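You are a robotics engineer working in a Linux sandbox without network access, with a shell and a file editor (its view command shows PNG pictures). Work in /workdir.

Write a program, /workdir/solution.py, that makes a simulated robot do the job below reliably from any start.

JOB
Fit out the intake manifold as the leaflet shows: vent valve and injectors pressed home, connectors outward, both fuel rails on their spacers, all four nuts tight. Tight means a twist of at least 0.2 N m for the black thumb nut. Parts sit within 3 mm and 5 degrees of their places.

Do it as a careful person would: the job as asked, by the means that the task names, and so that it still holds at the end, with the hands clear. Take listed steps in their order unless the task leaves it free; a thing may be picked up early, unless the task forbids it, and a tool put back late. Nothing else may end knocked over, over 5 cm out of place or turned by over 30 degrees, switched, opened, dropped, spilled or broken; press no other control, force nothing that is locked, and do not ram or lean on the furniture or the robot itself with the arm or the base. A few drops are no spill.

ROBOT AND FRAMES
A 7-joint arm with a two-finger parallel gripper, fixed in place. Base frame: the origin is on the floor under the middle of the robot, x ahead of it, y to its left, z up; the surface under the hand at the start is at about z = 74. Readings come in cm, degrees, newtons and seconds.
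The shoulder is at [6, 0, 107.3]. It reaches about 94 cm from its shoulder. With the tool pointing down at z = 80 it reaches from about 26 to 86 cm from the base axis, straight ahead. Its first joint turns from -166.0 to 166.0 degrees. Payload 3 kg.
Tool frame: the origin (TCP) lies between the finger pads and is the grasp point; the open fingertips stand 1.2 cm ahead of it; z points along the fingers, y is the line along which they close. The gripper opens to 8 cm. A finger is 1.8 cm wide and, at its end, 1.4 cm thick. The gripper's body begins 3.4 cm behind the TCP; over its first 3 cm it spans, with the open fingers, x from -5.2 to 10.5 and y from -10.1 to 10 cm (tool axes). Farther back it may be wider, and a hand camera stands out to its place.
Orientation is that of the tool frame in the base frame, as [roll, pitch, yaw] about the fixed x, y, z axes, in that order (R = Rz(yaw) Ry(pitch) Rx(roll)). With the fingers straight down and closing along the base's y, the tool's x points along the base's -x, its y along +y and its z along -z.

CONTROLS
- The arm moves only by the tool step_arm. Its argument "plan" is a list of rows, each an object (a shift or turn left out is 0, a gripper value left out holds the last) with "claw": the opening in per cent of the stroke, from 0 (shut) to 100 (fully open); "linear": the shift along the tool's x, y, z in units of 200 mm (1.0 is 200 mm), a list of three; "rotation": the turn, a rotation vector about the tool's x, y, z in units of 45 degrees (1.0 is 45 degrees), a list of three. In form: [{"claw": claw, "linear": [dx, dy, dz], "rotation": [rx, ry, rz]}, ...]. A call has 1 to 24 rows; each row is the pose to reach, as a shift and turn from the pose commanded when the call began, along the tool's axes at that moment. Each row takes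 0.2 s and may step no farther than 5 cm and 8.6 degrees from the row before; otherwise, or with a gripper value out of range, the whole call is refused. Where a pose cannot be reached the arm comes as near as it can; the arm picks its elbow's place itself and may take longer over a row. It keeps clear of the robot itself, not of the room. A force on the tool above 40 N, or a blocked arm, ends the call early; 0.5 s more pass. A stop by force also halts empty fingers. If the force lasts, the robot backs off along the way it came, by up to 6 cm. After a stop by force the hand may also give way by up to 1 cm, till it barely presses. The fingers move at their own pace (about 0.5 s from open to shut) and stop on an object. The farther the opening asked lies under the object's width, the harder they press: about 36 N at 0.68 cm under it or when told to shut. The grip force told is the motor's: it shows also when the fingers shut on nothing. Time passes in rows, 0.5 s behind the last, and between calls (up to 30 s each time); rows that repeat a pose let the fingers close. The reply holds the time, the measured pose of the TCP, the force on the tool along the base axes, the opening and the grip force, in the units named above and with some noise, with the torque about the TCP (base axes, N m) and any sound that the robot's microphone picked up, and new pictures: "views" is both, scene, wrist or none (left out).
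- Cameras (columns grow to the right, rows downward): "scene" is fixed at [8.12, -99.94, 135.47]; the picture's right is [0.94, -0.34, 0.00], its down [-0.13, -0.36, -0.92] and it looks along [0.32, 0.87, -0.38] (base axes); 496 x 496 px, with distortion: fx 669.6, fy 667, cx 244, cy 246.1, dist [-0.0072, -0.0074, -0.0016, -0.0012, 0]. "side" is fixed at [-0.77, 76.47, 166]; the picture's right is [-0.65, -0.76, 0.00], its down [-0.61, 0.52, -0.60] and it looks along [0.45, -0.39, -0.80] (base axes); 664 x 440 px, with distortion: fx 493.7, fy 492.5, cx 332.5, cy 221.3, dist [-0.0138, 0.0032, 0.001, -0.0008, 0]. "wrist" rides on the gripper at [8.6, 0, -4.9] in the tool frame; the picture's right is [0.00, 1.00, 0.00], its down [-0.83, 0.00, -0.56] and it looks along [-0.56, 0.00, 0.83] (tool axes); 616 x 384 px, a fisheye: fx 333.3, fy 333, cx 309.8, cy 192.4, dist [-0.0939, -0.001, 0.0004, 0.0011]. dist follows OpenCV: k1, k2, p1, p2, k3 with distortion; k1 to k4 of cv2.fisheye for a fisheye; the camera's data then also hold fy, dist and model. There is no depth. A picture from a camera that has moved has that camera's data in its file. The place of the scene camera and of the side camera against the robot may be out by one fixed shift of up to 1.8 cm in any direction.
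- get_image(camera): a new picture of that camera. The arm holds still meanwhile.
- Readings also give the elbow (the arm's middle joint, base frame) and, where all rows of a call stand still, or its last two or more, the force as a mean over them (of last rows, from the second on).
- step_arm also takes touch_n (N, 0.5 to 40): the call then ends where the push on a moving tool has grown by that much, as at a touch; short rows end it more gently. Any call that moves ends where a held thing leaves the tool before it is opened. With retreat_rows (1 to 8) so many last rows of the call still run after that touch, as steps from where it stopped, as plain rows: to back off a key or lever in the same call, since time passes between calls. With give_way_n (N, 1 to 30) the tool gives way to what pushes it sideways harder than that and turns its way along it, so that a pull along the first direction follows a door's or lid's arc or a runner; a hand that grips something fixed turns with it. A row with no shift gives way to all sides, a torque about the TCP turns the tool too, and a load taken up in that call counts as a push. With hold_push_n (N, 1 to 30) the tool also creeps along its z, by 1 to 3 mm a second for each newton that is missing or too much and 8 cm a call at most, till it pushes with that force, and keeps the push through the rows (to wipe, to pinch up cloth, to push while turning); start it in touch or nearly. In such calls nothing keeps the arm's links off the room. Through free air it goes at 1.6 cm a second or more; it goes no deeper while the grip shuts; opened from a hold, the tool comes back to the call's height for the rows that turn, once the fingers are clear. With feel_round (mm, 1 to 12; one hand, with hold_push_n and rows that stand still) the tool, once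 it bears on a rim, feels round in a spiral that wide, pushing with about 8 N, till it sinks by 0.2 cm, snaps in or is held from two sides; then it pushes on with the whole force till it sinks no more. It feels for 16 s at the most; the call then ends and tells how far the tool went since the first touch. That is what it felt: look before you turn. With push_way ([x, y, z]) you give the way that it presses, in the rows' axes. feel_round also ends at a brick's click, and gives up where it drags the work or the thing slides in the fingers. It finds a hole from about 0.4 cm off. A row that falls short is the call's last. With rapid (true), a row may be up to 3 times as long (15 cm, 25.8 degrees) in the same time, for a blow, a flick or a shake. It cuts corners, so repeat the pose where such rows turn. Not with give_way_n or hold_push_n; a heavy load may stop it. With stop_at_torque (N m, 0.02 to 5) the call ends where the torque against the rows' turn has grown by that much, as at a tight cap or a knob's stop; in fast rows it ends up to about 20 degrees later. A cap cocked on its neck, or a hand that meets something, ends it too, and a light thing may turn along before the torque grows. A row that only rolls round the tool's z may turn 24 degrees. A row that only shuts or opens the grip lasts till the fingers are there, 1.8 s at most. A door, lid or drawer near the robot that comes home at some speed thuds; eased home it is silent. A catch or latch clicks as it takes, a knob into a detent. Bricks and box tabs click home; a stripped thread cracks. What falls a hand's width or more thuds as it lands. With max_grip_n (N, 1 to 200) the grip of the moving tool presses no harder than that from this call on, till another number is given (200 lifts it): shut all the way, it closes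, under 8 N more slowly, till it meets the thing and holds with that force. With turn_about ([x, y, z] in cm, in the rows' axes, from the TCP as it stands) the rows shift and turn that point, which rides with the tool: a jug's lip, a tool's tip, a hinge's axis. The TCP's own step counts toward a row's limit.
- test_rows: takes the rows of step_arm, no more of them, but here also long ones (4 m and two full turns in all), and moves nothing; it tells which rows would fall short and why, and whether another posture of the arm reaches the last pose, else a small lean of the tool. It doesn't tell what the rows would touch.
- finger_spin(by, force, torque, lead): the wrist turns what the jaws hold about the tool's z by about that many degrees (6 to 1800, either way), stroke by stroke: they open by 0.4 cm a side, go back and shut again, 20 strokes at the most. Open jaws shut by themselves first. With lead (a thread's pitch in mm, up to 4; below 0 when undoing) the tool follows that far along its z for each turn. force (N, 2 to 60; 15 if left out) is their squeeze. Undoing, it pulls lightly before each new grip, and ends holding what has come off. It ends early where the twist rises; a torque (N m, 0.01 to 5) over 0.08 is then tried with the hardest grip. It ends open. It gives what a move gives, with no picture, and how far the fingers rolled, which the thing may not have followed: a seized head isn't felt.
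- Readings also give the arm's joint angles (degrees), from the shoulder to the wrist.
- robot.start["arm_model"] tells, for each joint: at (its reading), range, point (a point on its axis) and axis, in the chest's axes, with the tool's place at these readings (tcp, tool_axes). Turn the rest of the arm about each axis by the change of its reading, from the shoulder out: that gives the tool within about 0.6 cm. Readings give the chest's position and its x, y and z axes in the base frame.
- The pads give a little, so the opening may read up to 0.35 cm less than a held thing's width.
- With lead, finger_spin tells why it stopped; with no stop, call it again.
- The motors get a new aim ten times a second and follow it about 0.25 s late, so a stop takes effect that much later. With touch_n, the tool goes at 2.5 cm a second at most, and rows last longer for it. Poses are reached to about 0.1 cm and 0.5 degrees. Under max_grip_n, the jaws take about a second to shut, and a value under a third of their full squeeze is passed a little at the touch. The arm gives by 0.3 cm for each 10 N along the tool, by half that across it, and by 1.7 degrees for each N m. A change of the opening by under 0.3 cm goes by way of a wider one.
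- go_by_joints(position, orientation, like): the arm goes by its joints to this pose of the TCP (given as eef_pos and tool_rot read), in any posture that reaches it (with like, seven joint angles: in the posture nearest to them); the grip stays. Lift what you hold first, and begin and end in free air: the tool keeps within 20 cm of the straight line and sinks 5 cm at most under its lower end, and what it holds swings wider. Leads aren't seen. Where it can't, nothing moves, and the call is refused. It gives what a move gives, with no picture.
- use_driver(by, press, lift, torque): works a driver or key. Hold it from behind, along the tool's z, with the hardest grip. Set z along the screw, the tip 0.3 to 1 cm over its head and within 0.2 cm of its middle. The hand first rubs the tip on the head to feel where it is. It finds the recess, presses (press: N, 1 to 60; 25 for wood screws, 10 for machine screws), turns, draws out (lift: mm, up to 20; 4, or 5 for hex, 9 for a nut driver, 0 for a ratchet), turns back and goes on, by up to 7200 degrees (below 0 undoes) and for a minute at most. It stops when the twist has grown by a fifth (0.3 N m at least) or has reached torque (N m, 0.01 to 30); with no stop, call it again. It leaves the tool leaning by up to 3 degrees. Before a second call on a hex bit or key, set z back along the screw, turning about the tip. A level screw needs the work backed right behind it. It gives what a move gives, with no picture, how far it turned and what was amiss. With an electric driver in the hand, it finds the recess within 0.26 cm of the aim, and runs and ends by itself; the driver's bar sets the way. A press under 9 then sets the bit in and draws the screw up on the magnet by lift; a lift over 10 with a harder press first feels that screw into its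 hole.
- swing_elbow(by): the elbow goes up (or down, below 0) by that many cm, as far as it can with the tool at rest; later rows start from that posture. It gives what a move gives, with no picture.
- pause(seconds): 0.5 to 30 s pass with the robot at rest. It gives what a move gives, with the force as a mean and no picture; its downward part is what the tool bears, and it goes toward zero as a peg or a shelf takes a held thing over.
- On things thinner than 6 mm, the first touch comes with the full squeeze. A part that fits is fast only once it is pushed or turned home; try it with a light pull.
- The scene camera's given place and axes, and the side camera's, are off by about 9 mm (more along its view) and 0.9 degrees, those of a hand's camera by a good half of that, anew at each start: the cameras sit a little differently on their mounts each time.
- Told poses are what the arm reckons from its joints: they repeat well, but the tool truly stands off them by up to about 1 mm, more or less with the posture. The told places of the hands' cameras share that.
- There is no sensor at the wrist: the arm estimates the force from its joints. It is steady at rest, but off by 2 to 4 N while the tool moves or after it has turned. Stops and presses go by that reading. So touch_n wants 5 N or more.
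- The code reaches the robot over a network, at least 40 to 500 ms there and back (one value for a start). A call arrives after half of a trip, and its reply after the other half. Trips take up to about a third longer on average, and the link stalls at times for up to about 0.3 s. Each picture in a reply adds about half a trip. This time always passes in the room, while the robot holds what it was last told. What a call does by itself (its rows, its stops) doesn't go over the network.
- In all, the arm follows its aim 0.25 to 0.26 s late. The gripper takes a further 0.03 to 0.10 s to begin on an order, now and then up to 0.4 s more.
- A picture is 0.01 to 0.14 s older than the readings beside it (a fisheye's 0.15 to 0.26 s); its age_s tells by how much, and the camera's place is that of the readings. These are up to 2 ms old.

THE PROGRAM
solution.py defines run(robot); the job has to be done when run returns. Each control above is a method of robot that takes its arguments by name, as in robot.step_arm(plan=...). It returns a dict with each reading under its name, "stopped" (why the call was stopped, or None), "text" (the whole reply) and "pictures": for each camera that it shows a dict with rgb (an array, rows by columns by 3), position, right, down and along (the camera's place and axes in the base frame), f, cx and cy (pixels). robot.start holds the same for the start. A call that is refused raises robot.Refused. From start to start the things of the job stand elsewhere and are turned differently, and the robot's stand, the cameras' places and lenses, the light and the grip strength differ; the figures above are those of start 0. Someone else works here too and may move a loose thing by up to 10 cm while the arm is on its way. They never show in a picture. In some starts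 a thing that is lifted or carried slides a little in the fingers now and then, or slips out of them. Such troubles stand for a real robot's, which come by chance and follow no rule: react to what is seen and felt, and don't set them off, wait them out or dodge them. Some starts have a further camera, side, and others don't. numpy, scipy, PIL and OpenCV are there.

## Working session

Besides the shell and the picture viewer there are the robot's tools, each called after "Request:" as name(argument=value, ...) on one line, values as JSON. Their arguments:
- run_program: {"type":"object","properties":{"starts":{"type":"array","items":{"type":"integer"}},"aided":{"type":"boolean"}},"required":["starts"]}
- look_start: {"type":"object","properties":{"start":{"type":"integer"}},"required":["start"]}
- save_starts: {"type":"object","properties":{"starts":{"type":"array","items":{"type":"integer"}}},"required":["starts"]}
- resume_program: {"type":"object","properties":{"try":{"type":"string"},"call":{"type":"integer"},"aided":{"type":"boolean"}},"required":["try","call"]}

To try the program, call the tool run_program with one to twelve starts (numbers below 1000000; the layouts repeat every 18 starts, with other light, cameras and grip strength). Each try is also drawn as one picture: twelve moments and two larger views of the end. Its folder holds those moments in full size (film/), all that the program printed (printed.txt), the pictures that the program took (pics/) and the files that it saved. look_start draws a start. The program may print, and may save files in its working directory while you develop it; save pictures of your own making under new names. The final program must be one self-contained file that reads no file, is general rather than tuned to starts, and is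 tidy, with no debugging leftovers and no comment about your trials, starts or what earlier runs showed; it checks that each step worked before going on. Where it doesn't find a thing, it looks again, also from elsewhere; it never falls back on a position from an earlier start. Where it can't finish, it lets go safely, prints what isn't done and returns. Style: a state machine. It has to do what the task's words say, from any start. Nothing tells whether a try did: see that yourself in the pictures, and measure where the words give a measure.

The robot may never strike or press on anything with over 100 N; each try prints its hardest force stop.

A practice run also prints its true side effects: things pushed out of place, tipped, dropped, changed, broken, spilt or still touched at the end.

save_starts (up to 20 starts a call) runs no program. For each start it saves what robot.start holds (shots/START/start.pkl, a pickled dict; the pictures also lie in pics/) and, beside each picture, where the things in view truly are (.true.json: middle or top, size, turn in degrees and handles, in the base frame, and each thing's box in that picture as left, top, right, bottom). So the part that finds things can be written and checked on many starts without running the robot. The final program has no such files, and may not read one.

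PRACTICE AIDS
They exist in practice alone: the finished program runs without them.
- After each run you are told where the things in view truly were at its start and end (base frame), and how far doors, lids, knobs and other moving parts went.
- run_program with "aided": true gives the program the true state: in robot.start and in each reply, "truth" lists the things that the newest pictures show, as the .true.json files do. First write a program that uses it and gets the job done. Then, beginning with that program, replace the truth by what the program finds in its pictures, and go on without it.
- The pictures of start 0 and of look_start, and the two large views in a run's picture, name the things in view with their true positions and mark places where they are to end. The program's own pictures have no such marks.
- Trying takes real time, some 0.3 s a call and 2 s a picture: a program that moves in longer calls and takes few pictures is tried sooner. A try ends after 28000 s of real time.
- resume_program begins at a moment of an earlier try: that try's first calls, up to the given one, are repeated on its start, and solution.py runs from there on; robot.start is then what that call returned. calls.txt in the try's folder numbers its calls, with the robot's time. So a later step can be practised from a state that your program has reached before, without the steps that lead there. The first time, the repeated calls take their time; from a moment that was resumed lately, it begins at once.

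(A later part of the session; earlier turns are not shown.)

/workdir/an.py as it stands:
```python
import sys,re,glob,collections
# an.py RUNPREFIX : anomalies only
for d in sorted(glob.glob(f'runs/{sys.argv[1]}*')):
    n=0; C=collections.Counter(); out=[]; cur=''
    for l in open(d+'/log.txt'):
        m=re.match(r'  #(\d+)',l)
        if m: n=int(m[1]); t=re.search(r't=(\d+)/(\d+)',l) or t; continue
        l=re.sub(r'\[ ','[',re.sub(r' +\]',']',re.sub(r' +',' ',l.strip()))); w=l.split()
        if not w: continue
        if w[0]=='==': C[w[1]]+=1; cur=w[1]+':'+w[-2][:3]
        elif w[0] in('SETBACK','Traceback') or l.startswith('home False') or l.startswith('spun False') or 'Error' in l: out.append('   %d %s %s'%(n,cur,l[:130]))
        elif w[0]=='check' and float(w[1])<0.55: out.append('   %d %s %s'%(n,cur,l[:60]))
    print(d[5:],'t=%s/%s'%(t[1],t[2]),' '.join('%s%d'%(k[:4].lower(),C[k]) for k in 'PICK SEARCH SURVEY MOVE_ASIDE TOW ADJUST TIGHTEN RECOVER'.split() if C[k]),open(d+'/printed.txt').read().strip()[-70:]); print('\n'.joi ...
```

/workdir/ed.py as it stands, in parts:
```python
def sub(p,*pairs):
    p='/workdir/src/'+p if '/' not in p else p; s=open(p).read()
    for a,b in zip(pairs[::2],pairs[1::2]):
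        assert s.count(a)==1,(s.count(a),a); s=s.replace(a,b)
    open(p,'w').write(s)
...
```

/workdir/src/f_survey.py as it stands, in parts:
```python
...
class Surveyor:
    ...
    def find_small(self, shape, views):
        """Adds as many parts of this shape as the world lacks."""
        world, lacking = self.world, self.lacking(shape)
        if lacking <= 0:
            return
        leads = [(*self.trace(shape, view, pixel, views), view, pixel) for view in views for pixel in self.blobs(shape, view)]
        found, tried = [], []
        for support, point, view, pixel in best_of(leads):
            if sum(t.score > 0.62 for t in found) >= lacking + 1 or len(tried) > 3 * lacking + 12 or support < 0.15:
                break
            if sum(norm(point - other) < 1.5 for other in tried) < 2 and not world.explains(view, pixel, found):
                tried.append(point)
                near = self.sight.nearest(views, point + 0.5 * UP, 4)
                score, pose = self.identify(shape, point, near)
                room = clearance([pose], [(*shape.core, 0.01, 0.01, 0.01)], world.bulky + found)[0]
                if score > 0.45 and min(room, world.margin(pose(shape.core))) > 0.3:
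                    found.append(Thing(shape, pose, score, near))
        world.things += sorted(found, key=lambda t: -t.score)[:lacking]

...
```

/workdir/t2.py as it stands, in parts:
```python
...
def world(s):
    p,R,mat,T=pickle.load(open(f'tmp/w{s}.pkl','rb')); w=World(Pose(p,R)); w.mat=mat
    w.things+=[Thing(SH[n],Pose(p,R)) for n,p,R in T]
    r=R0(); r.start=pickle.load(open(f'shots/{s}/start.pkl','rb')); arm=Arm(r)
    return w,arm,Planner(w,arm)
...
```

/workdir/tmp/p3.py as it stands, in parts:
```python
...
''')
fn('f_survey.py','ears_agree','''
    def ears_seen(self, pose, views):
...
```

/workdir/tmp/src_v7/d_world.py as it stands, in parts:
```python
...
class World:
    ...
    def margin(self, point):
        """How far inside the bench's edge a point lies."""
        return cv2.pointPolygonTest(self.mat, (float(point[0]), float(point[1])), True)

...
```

```bash
cd /workdir && python3 - <<'E'
from ed import *
sub('f_survey.py','''min(room, world.margin(pose(shape.core))) > 0.3:''','''room > 0.3 and world.margin(pose(shape.core)) > -0.8:''')
E
python3 g26.py | head -3; ./build.sh dev "STOP=lambda job:job.tries[State.RECOVER]>8 or job.tries[State.SURVEY]>2 or job.tries[State.PICK]>10"
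```

```text
1.991161823272705 (np.float64(13.794539785642025), np.float64(6.599670069599323), 8.0, '[23.1  2.3  1.8] h-5 p29 r0')
44 [ -10.9   41.9  -16.6  102.3 -147.7  -32.7  118.6] (array([ 55.12, -15.37,  96.79]), array([-25.18,   2.02,   3.93, 133.46,  24.39,  44.96,  79.87]))
50 [ -31.7   26.   -17.5  129.2 -139.2  -26.    84.3] (array([ 39.81, -23.22,  93.64]), array([-41.86, -10.47,   3.61, 153.58,  29.46,  38.3 ,  74.15]))
2337 solution.py
```

Request:
run_program(starts=[135,138,141,142,143,151,152,145], aided=true)

```text
start 135: the program ran to its end; ended at 2310 s after 676 calls; force stops 0; side effects: none; picture: runs/033_start135/film.png
truly, at the start (base frame, cm): rail spacer middle [59.3, 39.4, 75.5], turned 82.0 degrees; rail spacer middle [65.0, 17.6, 76.3], turned 135.0 degrees; rail spacer middle [84.6, 31.4, 75.5], turned 155.0 degrees; rail spacer middle [85.3, 12.2, 75.5], turned 131.0 degrees; fuel rail middle [46.3, 62.9, 75.2], turned -45.0 degrees; fuel rail middle [78.4, 30.1, 75.2], turned -45.0 degrees; fuel injector middle [13.7, 41.8, 74.9], turned 66.0 degrees; fuel injector middle [23.1, 31.2, 74.9], turned 176.0 degrees; fuel injector middle [37.7, 61.7, 74.9], turned -114.0 degrees; fuel injector middle [16.6, 36.1, 74.9], turned 21.0 degrees; fuel injector middle [12.4, 57.4, 74.9], turned 117.0 degrees; fuel injector middle [20.6, 65.5, 74.9], turned 153.0 degrees; fuel injector middle [47.8, 52.9, 74.9], turned 51.0 degrees; fuel injector middle [46.1, 73.9, 74.9], turned 42.0 degrees; black thumb nut middle [39.6, 14.0, 74.8], turned 116.0 degrees; black thumb nut middle [47.1, 8.4, 74.8], turned -178.0 degrees
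truly, at the end (base frame, cm): rail spacer middle [45.0, 45.3, 84.5], turned 155.0 degrees; rail spacer middle [60.8, 29.4, 84.5], turned 171.0 degrees; rail spacer middle [49.7, 18.4, 84.5], turned 148.0 degrees; rail spacer middle [34.0, 34.2, 84.5], turned 175.0 degrees; fuel rail middle [53.8, 38.2, 85.6], turned 135.0 degrees; fuel rail middle [40.9, 25.4, 85.6], turned -45.0 degrees; fuel injector middle [51.2, 43.6, 82.3], turned 135.0 degrees; fuel injector middle [59.1, 35.6, 82.3], turned 135.0 degrees; fuel injector middle [67.0, 27.7, 82.3], turned 135.0 degrees; fuel injector middle [43.5, 20.1, 82.3], turned -45.0 degrees; fuel injector middle [27.7, 35.9, 82.3], turned -45.0 degrees; fuel injector middle [51.4, 12.2, 82.3], turned -45.0 degrees; fuel injector middle [35.6, 28.0, 82.3], turned -44.0 degrees; fuel injector middle [43.3, 51.5, 82.3], turned 135.0 degrees; black thumb nut middle [34.0, 34.2, 87.6], turned 120.0 degrees; black thumb nut middle [49.8, 18.4, 87.6], turned -165.0 degrees
The manifold is fitted out.

start 138: the program ran to its end; ended at 2741 s after 746 calls; force stops 0; side effects: none; picture: runs/033_start138/film.png
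truly, at the start (base frame, cm): rail spacer middle [62.0, 14.7, 76.3], turned -139.0 degrees; rail spacer middle [65.9, -3.7, 75.5], turned 137.0 degrees; rail spacer middle [67.0, 13.9, 76.3], turned 132.0 degrees; rail spacer middle [59.0, 6.1, 76.3], turned 45.0 degrees; fuel rail middle [40.8, 62.9, 75.2], turned -47.0 degrees; fuel rail middle [77.4, 21.6, 75.2], turned 138.0 degrees; fuel injector middle [14.9, 30.2, 74.9], turned 140.0 degrees; fuel injector middle [31.5, 61.4, 74.9], turned 56.0 degrees; fuel injector middle [22.5, 32.3, 76.9], turned 129.0 degrees; fuel injector middle [3.6, 43.7, 74.9], turned 167.0 degrees; fuel injector middle [14.7, 60.2, 74.9], turned -130.0 degrees; fuel injector middle [6.9, 61.7, 74.9], turned 117.0 degrees; fuel injector middle [13.8, 37.2, 74.9], turned -106.0 degrees; fuel injector middle [42.6, 53.8, 75.4], turned 100.0 degrees; black thumb nut middle [61.6, -5.1, 74.8], turned 38.0 degrees; black thumb nut middle [52.7, -5.3, 74.8], turned 125.0 degrees
truly, at the end (base frame, cm): rail spacer middle [53.7, 29.4, 84.5], turned -133.0 degrees; rail spacer middle [26.9, 34.2, 84.5], turned -151.0 degrees; rail spacer middle [37.9, 45.2, 84.5], turned -173.0 degrees; rail spacer middle [42.6, 18.4, 84.5], turned 72.0 degrees; fuel rail middle [33.9, 25.4, 85.6], turned -45.0 degrees; fuel rail middle [46.7, 38.2, 85.6], turned 135.0 degrees; fuel injector middle [36.5, 20.1, 82.3], turned -45.0 degrees; fuel injector middle [44.2, 43.6, 82.3], turned 135.0 degrees; fuel injector middle [52.1, 35.7, 82.3], turned 135.0 degrees; fuel injector middle [44.4, 12.2, 82.3], turned -45.0 degrees; fuel injector middle [20.7, 35.9, 82.3], turned -45.0 degrees; fuel injector middle [28.6, 28.0, 82.3], turned -45.0 degrees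; fuel injector middle [36.2, 51.5, 82.3], turned 135.0 degrees; fuel injector middle [60.0, 27.7, 82.3], turned 133.0 degrees; black thumb nut middle [37.9, 45.2, 87.6], turned -111.0 degrees; black thumb nut middle [53.7, 29.4, 87.6], turned 152.0 degrees
The manifold is fitted out.

start 141: the program ran to its end; ended at 2319 s after 659 calls; force stops 0; side effects: none; picture: runs/033_start141/film.png
truly, at the start (base frame, cm): rail spacer middle [36.3, -33.1, 75.5], turned -39.0 degrees; rail spacer middle [50.0, -47.7, 76.3], turned -170.0 degrees; rail spacer middle [35.7, -59.3, 75.5], turned 97.0 degrees; rail spacer middle [33.0, -41.1, 75.5], turned -36.0 degrees; fuel rail middle [73.9, -0.8, 75.2], turned -89.0 degrees; fuel rail middle [72.7, -48.5, 75.2], turned 94.0 degrees; fuel injector middle [35.2, -4.8, 74.9], turned 166.0 degrees; fuel injector middle [45.2, 21.9, 74.9], turned -8.0 degrees; fuel injector middle [54.6, 21.6, 74.9], turned -97.0 degrees; fuel injector middle [32.3, 6.3, 74.9], turned 20.0 degrees; fuel injector middle [34.5, -14.9, 74.9], turned -57.0 degrees; fuel injector middle [65.4, 1.9, 74.9], turned 77.0 degrees; fuel injector middle [65.6, -4.6, 74.9], turned -40.0 degrees; fuel injector middle [66.0, 11.1, 74.9], turned -122.0 degrees; black thumb nut middle [63.5, -58.8, 74.8], turned -11.0 degrees; black thumb nut middle [64.5, -48.3, 74.8], turned -108.0 degrees
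truly, at the end (base frame, cm): rail spacer middle [43.1, -32.2, 84.5], turned -1.0 degrees; rail spacer middle [58.8, -9.8, 84.5], turned -127.0 degrees; rail spacer middle [43.2, -9.9, 84.5], turned 151.0 degrees; rail spacer middle [58.7, -32.2, 84.5], turned 3.0 degrees; fuel rail middle [41.9, -21.0, 85.6], turned -90.0 degrees; fuel rail middle [60.1, -21.0, 85.6], turned 90.0 degrees; fuel injector middle [40.0, -4.2, 82.3], turned -89.0 degrees; fuel injector middle [62.0, -4.2, 82.3], turned 90.0 degrees; fuel injector middle [40.0, -15.4, 82.3], turned -91.0 degrees; fuel injector middle [62.0, -15.4, 82.3], turned 92.0 degrees; fuel injector middle [62.0, -37.8, 82.3], turned 90.0 degrees; fuel injector middle [40.0, -26.6, 82.3], turned -90.0 degrees; fuel injector middle [62.0, -26.6, 82.3], turned 90.0 degrees; fuel injector middle [40.0, -37.8, 82.3], turned -90.0 degrees; black thumb nut middle [58.8, -9.8, 87.6], turned -7.0 degrees; black thumb nut middle [58.8, -32.2, 87.6], turned -132.0 degrees
The manifold is fitted out.

start 142: the program ran to its end; ended at 1233 s after 407 calls; force stops 0; side effects: im injector on the floor; picture: runs/033_start142/film.png
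truly, at the start (base frame, cm): rail spacer middle [77.8, -2.1, 76.3], turned 103.0 degrees; rail spacer middle [81.7, -24.5, 75.5], turned -42.0 degrees; rail spacer middle [67.4, -10.8, 75.5], turned -52.0 degrees; rail spacer middle [89.2, -6.1, 75.5], turned -146.0 degrees; fuel rail middle [50.3, 59.5, 75.2], turned 137.0 degrees; fuel rail middle [87.6, 17.5, 75.2], turned -49.0 degrees; fuel injector middle [38.6, 17.7, 74.9], turned -90.0 degrees; fuel injector middle [50.0, 53.5, 74.9], turned 118.0 degrees; fuel injector middle [32.1, 27.8, 74.9], turned -37.0 degrees; fuel injector middle [30.6, 22.6, 74.9], turned -168.0 degrees; fuel injector middle [26.7, 28.7, 75.7], turned 140.0 degrees; fuel injector middle [31.3, 56.1, 74.9], turned 156.0 degrees; fuel injector middle [18.1, 43.1, 74.9], turned -45.0 degrees; fuel injector middle [57.3, 42.9, 74.9], turned -137.0 degrees; black thumb nut middle [59.4, 0.1, 74.8], turned 60.0 degrees; black thumb nut middle [47.1, 7.7, 74.8], turned -69.0 degrees
truly, at the end (base frame, cm): rail spacer middle [77.8, -2.1, 76.3], turned 103.0 degrees; rail spacer middle [81.7, -24.5, 75.5], turned -42.0 degrees; rail spacer middle [67.4, -10.8, 75.5], turned -52.0 degrees; rail spacer middle [89.2, -6.1, 75.5], turned -146.0 degrees; fuel rail middle [50.3, 59.5, 75.2], turned 137.0 degrees; fuel rail middle [87.6, 17.5, 75.2], turned -49.0 degrees; fuel injector middle [77.6, 17.1, 82.3], turned 135.0 degrees; fuel injector middle [61.8, 32.9, 82.3], turned 134.0 degrees; fuel injector middle [54.1, 9.5, 82.3], turned -45.0 degrees; fuel injector middle [-1.1, -55.0, 0.9], turned -25.0 degrees; fuel injector middle [69.8, 25.0, 82.3], turned 133.0 degrees; fuel injector middle [62.0, 1.6, 82.3], turned -45.0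 degrees; fuel injector middle [38.3, 25.3, 82.3], turned -46.0 degrees; fuel injector middle [46.2, 17.4, 82.3], turned -45.0 degrees; black thumb nut middle [39.8, 59.4, 74.8], turned 60.0 degrees; black thumb nut middle [47.1, 7.7, 74.8], turned -69.0 degrees
Not done: 1 x injector, 4 x spacer, 2 x fuel rail, 4 x nut

start 143: the program ran to its end; ended at 1108 s after 371 calls; force stops 1, the hardest at 40 N; side effects: none; picture: runs/033_start143/film.png
truly, at the start (base frame, cm): rail spacer middle [65.5, -22.1, 75.5], turned 162.0 degrees; rail spacer middle [65.6, 0.8, 75.5], turned 77.0 degrees; rail spacer middle [33.7, -25.5, 75.5], turned 180.0 degrees; rail spacer middle [65.6, -26.9, 75.5], turned -105.0 degrees; fuel rail middle [72.2, 26.8, 75.2], turned -90.0 degrees; fuel rail middle [71.5, -17.0, 75.2], turned -91.0 degrees; fuel injector middle [58.8, 27.1, 74.9], turned 84.0 degrees; fuel injector middle [32.7, 13.2, 75.5], turned -172.0 degrees; fuel injector middle [32.4, 32.0, 74.9], turned 71.0 degrees; fuel injector middle [63.8, 49.3, 74.9], turned 39.0 degrees; fuel injector middle [52.9, 42.8, 74.9], turned 112.0 degrees; fuel injector middle [83.2, 32.7, 74.9], turned -48.0 degrees; fuel injector middle [62.9, 37.2, 74.9], turned 1.0 degrees; fuel injector middle [65.3, 26.7, 74.9], turned -2.0 degrees; black thumb nut middle [64.3, -31.6, 74.8], turned 29.0 degrees; black thumb nut middle [60.5, -37.9, 74.8], turned -113.0 degrees
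truly, at the end (base frame, cm): rail spacer middle [65.5, -22.1, 75.5], turned 162.0 degrees; rail spacer middle [65.6, 0.8, 75.5], turned 77.0 degrees; rail spacer middle [33.7, -25.5, 75.5], turned 180.0 degrees; rail spacer middle [65.6, -26.9, 75.5], turned -105.0 degrees; fuel rail middle [72.2, 26.8, 75.2], turned -90.0 degrees; fuel rail middle [71.5, -17.0, 75.2], turned -91.0 degrees; fuel injector middle [40.0, -12.8, 82.3], turned -90.0 degrees; fuel injector middle [40.0, -1.6, 82.3], turned -90.0 degrees; fuel injector middle [62.0, 9.6, 82.3], turned 90.0 degrees; fuel injector middle [62.0, -1.6, 82.3], turned 91.0 degrees; fuel injector middle [40.0, 9.6, 82.3], turned -89.0 degrees; fuel injector middle [87.3, 29.0, 74.9], turned -49.0 degrees; fuel injector middle [40.0, 20.8, 82.3], turned -91.0 degrees; fuel injector middle [62.0, -12.8, 82.3], turned 87.0 degrees; black thumb nut middle [64.3, -31.6, 74.8], turned 29.0 degrees; black thumb nut middle [60.5, -37.9, 74.8], turned -113.0 degrees
Not done: 1 x injector, 4 x spacer, 2 x fuel rail, 4 x nut

start 151: the program ran to its end; ended at 2844 s after 750 calls; force stops 0; side effects: none; picture: runs/033_start151/film.png
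truly, at the start (base frame, cm): rail spacer middle [76.5, 45.4, 75.5], turned 50.0 degrees; rail spacer middle [57.8, 30.5, 76.3], turned 118.0 degrees; rail spacer middle [49.0, 61.5, 75.5], turned -169.0 degrees; rail spacer middle [53.0, 6.0, 75.5], turned -142.0 degrees; fuel rail middle [29.2, 77.2, 75.2], turned -56.0 degrees; fuel rail middle [65.6, 40.9, 75.2], turned -45.0 degrees; fuel injector middle [-5.0, 68.7, 74.9], turned -32.0 degrees; fuel injector middle [6.4, 74.9, 74.9], turned 137.0 degrees; fuel injector middle [9.9, 47.1, 74.9], turned -179.0 degrees; fuel injector middle [12.1, 43.8, 74.9], turned 157.0 degrees; fuel injector middle [18.0, 36.4, 74.9], turned -21.0 degrees; fuel injector middle [0.5, 52.4, 74.9], turned 134.0 degrees; fuel injector middle [22.1, 76.8, 75.7], turned -46.0 degrees; fuel injector middle [22.7, 66.8, 75.5], turned -20.0 degrees; black thumb nut middle [61.5, 24.8, 75.6], turned 149.0 degrees; black thumb nut middle [47.0, 6.1, 74.8], turned -176.0 degrees
truly, at the end (base frame, cm): rail spacer middle [35.7, 32.5, 84.5], turned 80.0 degrees; rail spacer middle [46.7, 43.6, 84.5], turned 145.0 degrees; rail spacer middle [30.9, 59.3, 84.5], turned -154.0 degrees; rail spacer middle [19.9, 48.4, 84.5], turned -67.0 degrees; fuel rail middle [26.9, 39.5, 85.6], turned -45.0 degrees; fuel rail middle [39.7, 52.4, 85.6], turned 135.0 degrees; fuel injector middle [52.9, 41.9, 82.3], turned 135.0 degrees; fuel injector middle [29.2, 65.6, 82.3], turned 135.0 degrees; fuel injector middle [37.3, 26.3, 82.3], turned -45.0 degrees; fuel injector middle [45.0, 49.8, 82.3], turned 137.0 degrees; fuel injector middle [29.4, 34.2, 82.3], turned -45.0 degrees; fuel injector middle [13.6, 50.0, 82.3], turned -45.0 degrees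; fuel injector middle [37.1, 57.7, 82.3], turned 135.0 degrees; fuel injector middle [21.5, 42.1, 82.3], turned -45.0 degrees; black thumb nut middle [30.8, 59.4, 87.6], turned 179.0 degrees; black thumb nut middle [19.8, 48.4, 87.6], turned -126.0 degrees
The manifold is fitted out.

start 152: the program ran to its end; ended at 3017 s after 911 calls; force stops 1, the hardest at 40 N; side effects: none; picture: runs/033_start152/film.png
truly, at the start (base frame, cm): rail spacer middle [87.6, -2.6, 75.5], turned 100.0 degrees; rail spacer middle [81.6, 9.4, 75.5], turned 96.0 degrees; rail spacer middle [63.7, 27.9, 75.5], turned -18.0 degrees; rail spacer middle [78.7, 14.3, 75.5], turned 152.0 degrees; fuel rail middle [53.8, 48.2, 75.2], turned -45.0 degrees; fuel rail middle [84.6, 15.7, 75.2], turned -44.0 degrees; fuel injector middle [26.8, 47.4, 74.9], turned -142.0 degrees; fuel injector middle [39.2, 52.9, 74.9], turned -175.0 degrees; fuel injector middle [19.8, 42.6, 74.9], turned 143.0 degrees; fuel injector middle [35.3, 15.9, 74.9], turned 74.0 degrees; fuel injector middle [18.5, 29.3, 74.9], turned 87.0 degrees; fuel injector middle [54.9, 38.0, 74.9], turned -170.0 degrees; fuel injector middle [45.5, 43.7, 74.9], turned -34.0 degrees; fuel injector middle [26.5, 56.8, 74.9], turned 30.0 degrees; black thumb nut middle [41.6, 8.1, 74.8], turned 118.0 degrees; black thumb nut middle [65.8, -5.5, 75.6], turned 153.0 degrees
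truly, at the end (base frame, cm): rail spacer middle [56.8, 4.2, 84.5], turned 112.0 degrees; rail spacer middle [67.8, 15.3, 84.5], turned 105.0 degrees; rail spacer middle [52.1, 31.1, 84.5], turned -7.0 degrees; rail spacer middle [41.0, 20.0, 84.5], turned -150.0 degrees; fuel rail middle [60.8, 24.1, 85.6], turned 135.0 degrees; fuel rail middle [48.1, 11.3, 85.6], turned -45.0 degrees; fuel injector middle [58.5, -2.0, 82.3], turned -45.0 degrees; fuel injector middle [58.3, 29.4, 82.3], turned 135.0 degrees; fuel injector middle [34.8, 21.8, 82.3], turned -46.0 degrees; fuel injector middle [50.4, 37.4, 82.3], turned 137.0 degrees; fuel injector middle [74.1, 13.6, 82.3], turned 135.0 degrees; fuel injector middle [42.7, 13.8, 82.3], turned -45.0 degrees; fuel injector middle [66.2, 21.5, 82.3], turned 135.0 degrees; fuel injector middle [50.6, 5.9, 82.3], turned -45.0 degrees; black thumb nut middle [41.0, 20.1, 87.6], turned 156.0 degrees; black thumb nut middle [56.8, 4.3, 87.6], turned -158.0 degrees
The manifold is fitted out.

start 145: the program ran to its end; ended at 2379 s after 635 calls; force stops 0; side effects: none; picture: runs/033_start145/film.png
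truly, at the start (base frame, cm): rail spacer middle [64.3, 4.5, 75.5], turned 89.0 degrees; rail spacer middle [68.8, 24.7, 74.8], turned -127.0 degrees; rail spacer middle [70.3, 18.3, 75.5], turned 167.0 degrees; rail spacer middle [49.8, 6.7, 75.5], turned -60.0 degrees; fuel rail middle [39.1, 70.0, 75.2], turned -45.0 degrees; fuel rail middle [74.1, 35.0, 75.2], turned -45.0 degrees; fuel injector middle [18.2, 39.1, 74.9], turned 15.0 degrees; fuel injector middle [32.0, 61.5, 76.9], turned 32.0 degrees; fuel injector middle [4.1, 71.6, 74.9], turned 2.0 degrees; fuel injector middle [21.1, 76.8, 74.9], turned 7.0 degrees; fuel injector middle [13.1, 67.4, 74.9], turned 131.0 degrees; fuel injector middle [28.7, 72.4, 74.9], turned 134.0 degrees; fuel injector middle [8.8, 46.8, 74.9], turned -53.0 degrees; fuel injector middle [41.4, 78.9, 74.9], turned -91.0 degrees; black thumb nut middle [26.3, 28.6, 74.8], turned -56.0 degrees; black thumb nut middle [42.8, 10.5, 74.8], turned -11.0 degrees
truly, at the end (base frame, cm): rail spacer middle [26.9, 41.3, 84.5], turned 149.0 degrees; rail spacer middle [53.7, 36.6, 84.5], turned -153.0 degrees; rail spacer middle [37.9, 52.4, 84.5], turned -144.0 degrees; rail spacer middle [42.8, 25.5, 84.5], turned -35.0 degrees; fuel rail middle [33.9, 32.5, 85.6], turned -45.0 degrees; fuel rail middle [46.8, 45.3, 85.6], turned 135.0 degrees; fuel injector middle [36.2, 58.5, 82.3], turned 135.0 degrees; fuel injector middle [36.5, 27.1, 82.3], turned -44.0 degrees; fuel injector middle [28.6, 35.0, 82.3], turned -45.0 degrees; fuel injector middle [44.4, 19.2, 82.3], turned -45.0 degrees; fuel injector middle [52.1, 42.7, 82.3], turned 135.0 degrees; fuel injector middle [44.2, 50.6, 82.3], turned 135.0 degrees;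 fuel injector middle [60.0, 34.8, 82.3], turned 134.0 degrees; fuel injector middle [20.6, 43.0, 82.3], turned -45.0 degrees; black thumb nut middle [26.9, 41.3, 87.6], turned -73.0 degrees; black thumb nut middle [42.7, 25.5, 87.6], turned 1.0 degrees
The manifold is fitted out.
```

```bash
cd /workdir && python3 an.py 033 2>&1 | head -150
```

```text
033_start135 t=2310/2807 pick25 sear6 surv1 move5 adju2 tigh8 reco3 The manifold is fitted out.
   140 RIGHT:inj SETBACK the injector is about to roll out of the fingers
   249 MOVE_ASIDE:inj SETBACK the injector slipped out
   298 PICK:inj SETBACK the fingers did not get hold of the injector
   508 TIGHTEN:nut spun False 1130.0 None [-0.09 0.02 -0.28]
   511 TIGHTEN:nut spun False 890.0 None [-0.07 -0.13 -0.33]
   538 TIGHTEN:nut spun False 1090.0 None [-0.09 -0.01 -0.38]
   541 TIGHTEN:nut spun False 900.0 None [-0.05 -0.03 -0.22]
   571 TIGHTEN:nut spun False 1150.0 None [-0.06 0.02 -0.39]
   574 TIGHTEN:nut spun False 900.0 None [-0.05 0.03 -0.37]
   602 TIGHTEN:nut spun False 1040.0 None [-0.12 0.07 -0.44]
   605 TIGHTEN:nut spun False 900.0 None [-0.01 -0.01 -0.31]
033_start138 t=2740/3243 pick27 sear8 surv2 move5 adju2 tigh8 reco3 The manifold is fitted out.
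   54 PICK:inj SETBACK the fingers did not get hold of the injector
   505 TIGHTEN:nut spun False 1030.0 None [-0.02 0.07 -0.2]
   508 TIGHTEN:nut spun False 900.0 None [-0.02 0.04 -0.32]
   538 TIGHTEN:nut spun False 1170.0 None [-0. 0.08 -0.44]
   541 TIGHTEN:nut spun False 900.0 None [-0.01 0.06 -0.26]
   570 TIGHTEN:nut spun False 1050.0 None [-0. 0.1 -0.43]
   573 TIGHTEN:nut spun False 900.0 None [-0.02 0.11 -0.18]
   594 FIT:nut SETBACK the nut slipped out
   636 FIT:nut SETBACK the nut slipped out
   672 TIGHTEN:nut spun False 1210.0 None [-0.05 0.06 -0.38]
   675 TIGHTEN:nut spun False 900.0 None [-0.03 0.11 -0.14]
033_start141 t=2319/2845 pick22 sear3 surv1 move2 adju2 tigh8 reco2 The manifold is fitted out.
   228 PICK:inj SETBACK the injector slipped out
   241 MOVE_ASIDE:inj SETBACK the injector slipped out
   486 TIGHTEN:nut spun False 1100.0 None [0.11 0.1 -0.3]
   489 TIGHTEN:nut spun False 940.0 None [0.04 0.05 -0.19]
   519 TIGHTEN:nut spun False 1150.0 None [0.09 0.06 -0.2]
   522 TIGHTEN:nut spun False 900.0 None [0.02 0.03 -0.15]
   551 TIGHTEN:nut spun False 1020.0 None [0.06 0.04 -0.33]
   554 TIGHTEN:nut spun False 890.0 None [0.03 0.04 -0.26]
   583 TIGHTEN:nut spun False 1060.0 None [0.07 0.07 -0.26]
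   586 TIGHTEN:nut spun False 900.0 None [0.06 0.03 -0.05]
033_start142 t=1233/1575 pick14 sear6 surv5 move4 adju1 reco2 Not done: 1 x injector, 4 x spacer, 2 x fuel rail, 4 x nut
   261 FIT:inj SETBACK the injector slipped out
   293 MOVE_ASIDE:inj SETBACK the injector slipped out
   376 CHECK:inj check 0.20 [0.35 -0.06 -0.92] [-5.5 -6.2 156.9] at [-17. 9.2
   392 CHECK:inj check 0.22 [0.46 -0.03 -0.75] [-9.3 -6.8 161.4] at [-17. 9.2
033_start143 t=1108/1564 pick12 sear3 surv4 move3 adju3 Not done: 1 x injector, 4 x spacer, 2 x fuel rail, 4 x nut
033_start145 t=2378/2936 pick22 sear3 surv1 move3 adju1 tigh8 The manifold is fitted out.
   466 TIGHTEN:nut spun False 990.0 None [-0.08 0.04 -0.38]
   469 TIGHTEN:nut spun False 900.0 None [-0.08 0.05 -0.24]
   498 TIGHTEN:nut spun False 1020.0 None [-0.05 0.03 -0.29]
   501 TIGHTEN:nut spun False 1080.0 None [-0.08 0.05 -0.42]
   529 TIGHTEN:nut spun False 1040.0 None [-0.06 0.02 -0.22]
   532 TIGHTEN:nut spun False 900.0 None [-0.07 0.05 -0.19]
   560 TIGHTEN:nut spun False 1050.0 None [-0.06 0.06 -0.29]
   563 TIGHTEN:nut spun False 900.0 None [-0.01 -0.01 -0.12]
033_start151 t=2844/3205 pick31 sear12 surv1 move6 tigh8 reco7 The manifold is fitted out.
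   144 RIGHT:inj SETBACK the injector slipped out
   156 PICK:inj SETBACK the injector slipped out
   265 MOVE_ASIDE:inj SETBACK the injector slipped out
   334 PICK:inj SETBACK the injector slipped out
   355 RIGHT:inj SETBACK the injector slipped out
   382 RIGHT:inj SETBACK the injector slipped out
   565 TIGHTEN:nut spun False 920.0 None [0.02 0.02 -0.37]
   568 TIGHTEN:nut spun False 900.0 None [0.05 -0.01 -0.28]
   599 TIGHTEN:nut spun False 1170.0 None [0.05 0.04 -0.23]
   602 TIGHTEN:nut spun False 900.0 None [0.02 0.03 -0.12]
   631 TIGHTEN:nut spun False 990.0 None [0.03 -0.03 -0.22]
   634 TIGHTEN:nut spun False 900.0 None [0.02 0.04 -0.33]
033_start152 t=3017/3616 pick36 sear17 surv1 move8 adju3 tigh9 reco8 The manifold is fitted out.
   212 PICK:inj SETBACK the injector slipped out
   317 RIGHT:inj SETBACK the injector slipped out
   329 PICK:inj SETBACK the injector slipped out
   358 RIGHT:inj SETBACK the injector slipped out
   578 PICK:rai SETBACK the fuel rail slipped out
   627 FIT:nut SETBACK the nut slipped out
   631 CHECK:nut check 0.06 [-0.4 -0.45 -0.47] [2.9 3.7 -10.9] at [11.5 -7.3 
   641 PICK:nut SETBACK the fingers did not get hold of the nut
   663 TIGHTEN:nut spun False 720.0 it turns too hard, or the strokes slip, at about 0.20 N m [0.02 0.02 0.05]
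   666 TIGHTEN:nut spun False 850.0 the force on the tool passed its limit at 40 N (the readings are from after the stop); the commanded pose is now 
   669 TIGHTEN:nut spun False 195.0 it turns too hard, or the strokes slip, at about 0.20 N m [0.05 0.07 0.04]
   681 CHECK:nut check 0.03 [-0.03 0.06 -0.11] [-0. -0. 0.] at [11.2 -7.9 13.
```

```bash
cd /workdir && wc -l src/*.py && cat src/i_job.py
```

```text
   202 src/a_geom.py
   164 src/b_arm.py
   203 src/c_shapes.py
   153 src/d_world.py
   173 src/e_vision.py
   293 src/f_survey.py
   468 src/g_plan.py
   327 src/h_hand.py
   265 src/i_job.py
  2248 total
# -------------------------------------------------------------------------------- job

State = enum.Enum("State", "LOCATE SURVEY CHOOSE PICK SEARCH MOVE_ASIDE SHOVE RIGHT FIT TIGHTEN CHECK ADJUST RECOVER LEAVE DONE")

MISCOUNTS = (ArithmeticError, LookupError, ValueError, cv2.error)  # what a picture with too little in it may lead to
SURVEY_TARGETS = [(-12, -12), (-35, -5), (-28, 22), (0, 20), (28, 22), (38, -5), (14, -12)]  # about the manifold


class Job:
    """The state machine. Each state is a method that returns the next one."""

    def __init__(self, robot):
        self.robot, self.arm, self.steps = robot, Arm(robot), leaflet_steps()
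        self.hand = self.world = self.planner = None
        self.thing = self.grasp = None  # the part being dealt with, and how it is to be taken
        self.bound_for = []             # the seats it may go to; none if it is only to be moved
        self.unchecked = []             # parts whose seats are to be looked at
        self.inspected = False          # whether all that the rails will cover has been looked at once more
        self.gone_over = False          # whether all nuts have been tried once more
        self.views = []
        self.surveys = 0
        self.tries = collections.Counter()  # how often each state was entered since a seat was last filled

    def run(self):
        state = State.LOCATE
        while state is not State.DONE:
            note("==", state.name, self.thing.shape.name if self.thing else "", job=self)  #dev
            self.tries[state] += 1
            self.listen()
            try:
                state = getattr(self, state.name.lower())()
            except (Setback, self.robot.Refused, *MISCOUNTS) as trouble:
                note("SETBACK", trouble)  #dev
                state = State.DONE if state is State.LEAVE or not self.hand else State.RECOVER
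        undone = collections.Counter(seat.shape.name for step in self.steps for seat in step if not seat.sound)
        print("Not done: " + ", ".join(f"{n} x {name}" for name, n in undone.items()) if undone else "The manifold is fitted out.")

    @property
    def seats(self):
        """The empty seats of the leaflet's first step that has any."""
        return next(filter(None, ([seat for seat in step if not seat.done] for step in self.steps)), [])

    @property
    def home(self):
        return self.world.frame @ self.thing.seat.pose

    def listen(self):
        """A snap tells that the valve or injector nearest the hand has gone home, a pop that it has come loose."""
        while self.arm.sounds and self.world:
            sound, place = self.arm.sounds.pop(0)
            seat = min(self.steps[0] + self.steps[1], key=lambda s: norm(level(self.world.frame(s.pose.p) - place)))
            seat.fast = sound == "snap"

    def overlook(self, target, distance, turned, lean):
        """A picture from high above the bench, where nothing is in the way."""
        for more in (0, 10, 20, 30, 40):
            goal = viewpoint(target, distance, heading(target - self.arm.chain.shoulder) + turned, lean + more)
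            path = self.arm.sweep(goal)[0]
            if path:
                self.arm.glide(path, opening=8, rest=2, look=True)
                break
        return self.arm.picture()

    def candidates(self):
        """Parts worth taking next, the most urgent first, each with the seats it may go to and the cost allowed."""
        def gap(thing, others):
            return clearance([Pose(thing.middle - 2 * UP)], PROBE, others, 30.0)[0]

        world, seats, coming, small = self.world, self.seats, [], []
        for step in self.steps:
            coming = coming + [seat for seat in step if not seat.done]
            for thing in world.loose(step[0].shape) if coming and step[0].shape is not RAIL else ():
                small.append(thing)
                if thing.hemmed is None:
                    thing.hemmed = self.planner.hemmed_in(thing, coming)
        due = sorted(world.loose(seats[0].shape), key=lambda t: gap(t, [world.casting]))
        yield from ((t, [], np.inf) for t in small if t.hemmed and t not in due)
        yield from ((t, seats, np.inf) for t in due if t.hemmed)
        yield from ((t, seats, limit) for limit in (CARRY, np.inf) for t in due if not t.hemmed)
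        yield from ((t, [], np.inf) for t in small if due and t not in due and gap(t, due) < 6)

    def locate(self):
        """Finds the manifold and, by it, how the camera sits on the hand."""
        arm, foot = self.arm, level(self.arm.chain.shoulder) + BENCH_HEIGHT * UP
        for azimuth in sorted((0, 40, -40, 80, -80), key=lambda a: abs(a - heading(arm.pose.p - foot))):
            frame, _ = find_manifold(self.overlook(foot + turn(UP, azimuth) @ EX * 50, 50, 0, 15))
            if frame:
                views = [self.overlook(frame.p, 46, 0, 10)]
                frame, count = find_manifold(views[0])
                if count > 6:
                    break
        else:
            raise Setback("the manifold is not in sight")
        across = wrap(heading(frame.R[:, 1]) - heading(frame.p - foot))
        views += [self.overlook(frame(6.5 * UP), 34, turned, lean) for turned, lean in ((-80, 25), (85, 25), (165, 15), (across, 42))]
        frame, mount = align(frame, views)
        self.world = World(frame)
        self.hand = Hand(arm, Sight(self.world, views[0]))
        self.planner = self.hand.planner
        self.views = views + [self.overlook(frame([u, v, 0]), 38, 0, 8) for u, v in SURVEY_TARGETS]
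        for view in self.views:
            view.remount(mount)
        arm.mount = self.hand.sight.calibrate(self.views, mount)
        return State.SURVEY

    def survey(self):
        """Takes stock of the bench, each time from other places. A part that is missing may be in a seat."""
        self.surveys += 1
        self.thing = None
        if not self.views:
            turned, spread = (45, -45)[self.surveys % 2], (1.0, 0.8, 1.25)[self.surveys % 3]
            self.views = [self.hand.look(self.world.frame([spread * u, spread * v, 2]), 36, side * turned, 15)
                          for side in (1, -1) for u, v in SURVEY_TARGETS[::side]]
        views, self.views = self.views, []
        self.hand.surveyor.take_stock(views)
        self.unchecked += [Thing(seat.shape, self.world.frame @ seat.pose, seat=seat)
                           for seat in self.seats if not self.world.loose(seat.shape)]
        return State.CHOOSE

    def choose(self):
        """Settles on what to do next."""
        if self.seats and self.seats[0].shape is RAIL and not self.inspected:
            covered = [np.sign(rail.seat.pose.p[1]) for rail in self.world.fitted(RAIL)]
            self.unchecked += [t for t in self.world.things if t.seat and np.sign(t.seat.pose.p[1]) not in covered]
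            self.inspected = True
        if not self.seats and not self.gone_over:
            self.unchecked, self.gone_over = self.world.fitted(NUT), True
            for nut in self.unchecked:
                nut.seat.fast = False
        if self.unchecked:
            self.thing = min(self.unchecked, key=lambda t: norm(t.middle - self.arm.pose.p))
            self.unchecked.remove(self.thing)
            return State.CHECK
        if not self.seats or self.tries[State.PICK] > 25:
            return State.LEAVE
        for self.thing, self.bound_for, limit in self.candidates():
            self.grasp = self.planner.grasp(self.thing, self.bound_for, limit)
            if self.grasp:
                return State.PICK
        return State.SURVEY if self.tries[State.SURVEY] < 3 else State.LEAVE

    def pick(self):
        """Looks at the part from close by, since it may have been moved, and takes it."""
        hand, planner, thing = self.hand, self.planner, self.thing
        planner.failed.append(self.grasp.pose)
        if not hand.confirm(thing, hand.approach(thing, self.grasp)):
            return State.SEARCH
        planner.failed.remove(self.grasp.pose)
        grasp = planner.grasp(thing, self.bound_for)
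        if not grasp:
            return State.CHOOSE
        note("grasp c%.1f w%.1f/%.1f" % (grasp.cost, grasp.width, grasp.opening), grasp.direct, tool=grasp.pose)  #dev
        planner.failed.append(grasp.pose)
        as_planned = hand.pick(thing, grasp)
        if as_planned:
            planner.failed.remove(grasp.pose)
        if is_shoved(thing, grasp):
            return State.SHOVE
        hand.lift()
        return State.RIGHT if grasp.direct and as_planned else State.MOVE_ASIDE

    def search(self):
        """Finds the part anew, about where it was last."""
        self.world.things = self.world.others(self.thing)
        found = self.hand.search(self.thing.shape, self.thing.middle)
        return State.CHOOSE if found or self.tries[State.SURVEY] >= 3 else State.SURVEY

    def move_aside(self):
        self.hand.put_down()
        return State.SEARCH

    def shove(self):
        self.hand.shove()
        return State.SEARCH

    def right(self):
        for _ in range(4):
            cost, degrees = self.planner.righting(self.thing, self.hand.hold, self.seats)
            if degrees is None:
                break
            self.hand.right(degrees)
        return State.FIT

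    def fit(self):
        hand, arm, thing = self.hand, self.arm, self.thing
        for _ in range(3):
            placing = self.planner.placing(thing, hand.hold, self.seats)
            if not np.isfinite(placing.cost):
                break
            note("placing c%.1f" % placing.cost, placing.seat.pose.p, tool=placing.pose)  #dev
            goal, seat = hand.line_up(placing), placing.seat
            went_in = hand.lay(goal) if thing.shape is RAIL else hand.insert(goal, seat)
            note("home", went_in, np.round(arm.pose.p - goal.p, 2), *[s for s, _ in arm.sounds])  #dev
            if went_in:
                thing.seat = seat
                hand.release()
                return State.TIGHTEN if thing.shape is NUT else State.CHECK
            hand.shift((goal.p[2] + seat.depth + 2.4 - arm.aim.p[2]) * UP, step=0.5)
            self.planner.failed.append(goal)
        return State.MOVE_ASIDE

    def tighten(self):
        self.thing.seat.fast = self.hand.tighten(self.thing, self.home)
        return State.CHECK

    def check(self):
        """Looks at a fitted part, and has it put right if it is not fast, home, upright and facing outward."""
        thing, seat, shape, home = self.thing, self.thing.seat, self.thing.shape, self.home
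        known, was_done = thing in self.world.things, seat.done
        if not self.hand.measure(thing, home):
            thing.seat, seat.done, seat.sound, seat.fast = None, False, False, False
            return State.SEARCH if known else State.CHOOSE
        if not known:
            self.world.things.append(thing)
        rise = (thing.pose(shape.points) - home(shape.points))[:, 2]
        askew = not shape.round and angle(level(thing.pose.R[:, 1]), home.R[:, 1]) > 2.7 + 0.35 * seat.corrections
        seat.sound = rise.mean() < 0.2 and rise.max() < 0.6 and not askew and (seat.fast or shape in (SPACER, RAIL))
        seat.done = seat.sound or seat.corrections >= 4
        if seat.done:
            if not was_done:
                self.tries.clear()
            return State.CHOOSE
        seat.corrections += 1
        if shape is RAIL or (rise.mean() > 0.5 and seat.corrections == 3):
            thing.seat = None
            return State.CHOOSE
        return State.TIGHTEN if shape is NUT else State.ADJUST

    def adjust(self):
        self.hand.adjust(self.thing, self.home)
        self.thing.seat.fast = True
        return State.CHECK

    def recover(self):
        """Gets the hand clear and empty, and finds again the part that it dealt with."""
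        hand, arm, thing = self.hand, self.arm, self.thing
        if self.tries[State.RECOVER] > 12:
            return State.LEAVE
        if hand.part and arm.gap > EMPTY:
            arm.grip()
            if arm.gap > EMPTY:
                arm.move(arm.aim.shifted(2 * UP), step=0.7)
                return State.MOVE_ASIDE
        if hand.part:
            hand.release()
            self.inspected &= thing.shape is not RAIL
            below = [seat for seat in self.bound_for if norm(level(self.world.frame(seat.pose.p) - thing.pose.p)) < 1.5]
            thing.seat = below[0] if below else None
        else:
            if arm.squeeze > 2:
                arm.open(arm.gap + 2 * SLACK)
            arm.move(arm.aim.shifted(-4 * arm.aim.axis), step=1.5)
        return State.CHOOSE if not thing else State.CHECK if thing.seat else State.SEARCH

    def leave(self):
        """Sets down what the hand may still hold, and takes it clear of the work."""
        if self.hand.part:
            self.arm.move(self.arm.aim.shifted((self.world.bench - self.arm.aim.p[2]) * UP), step=0.4, touch_n=7)
            self.hand.release()
        self.hand.travel(self.planner.viewpoint(self.world.frame.p, 45), opening=8, rest=2)
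        return State.DONE


def run(robot):
    Job(robot).run()
```

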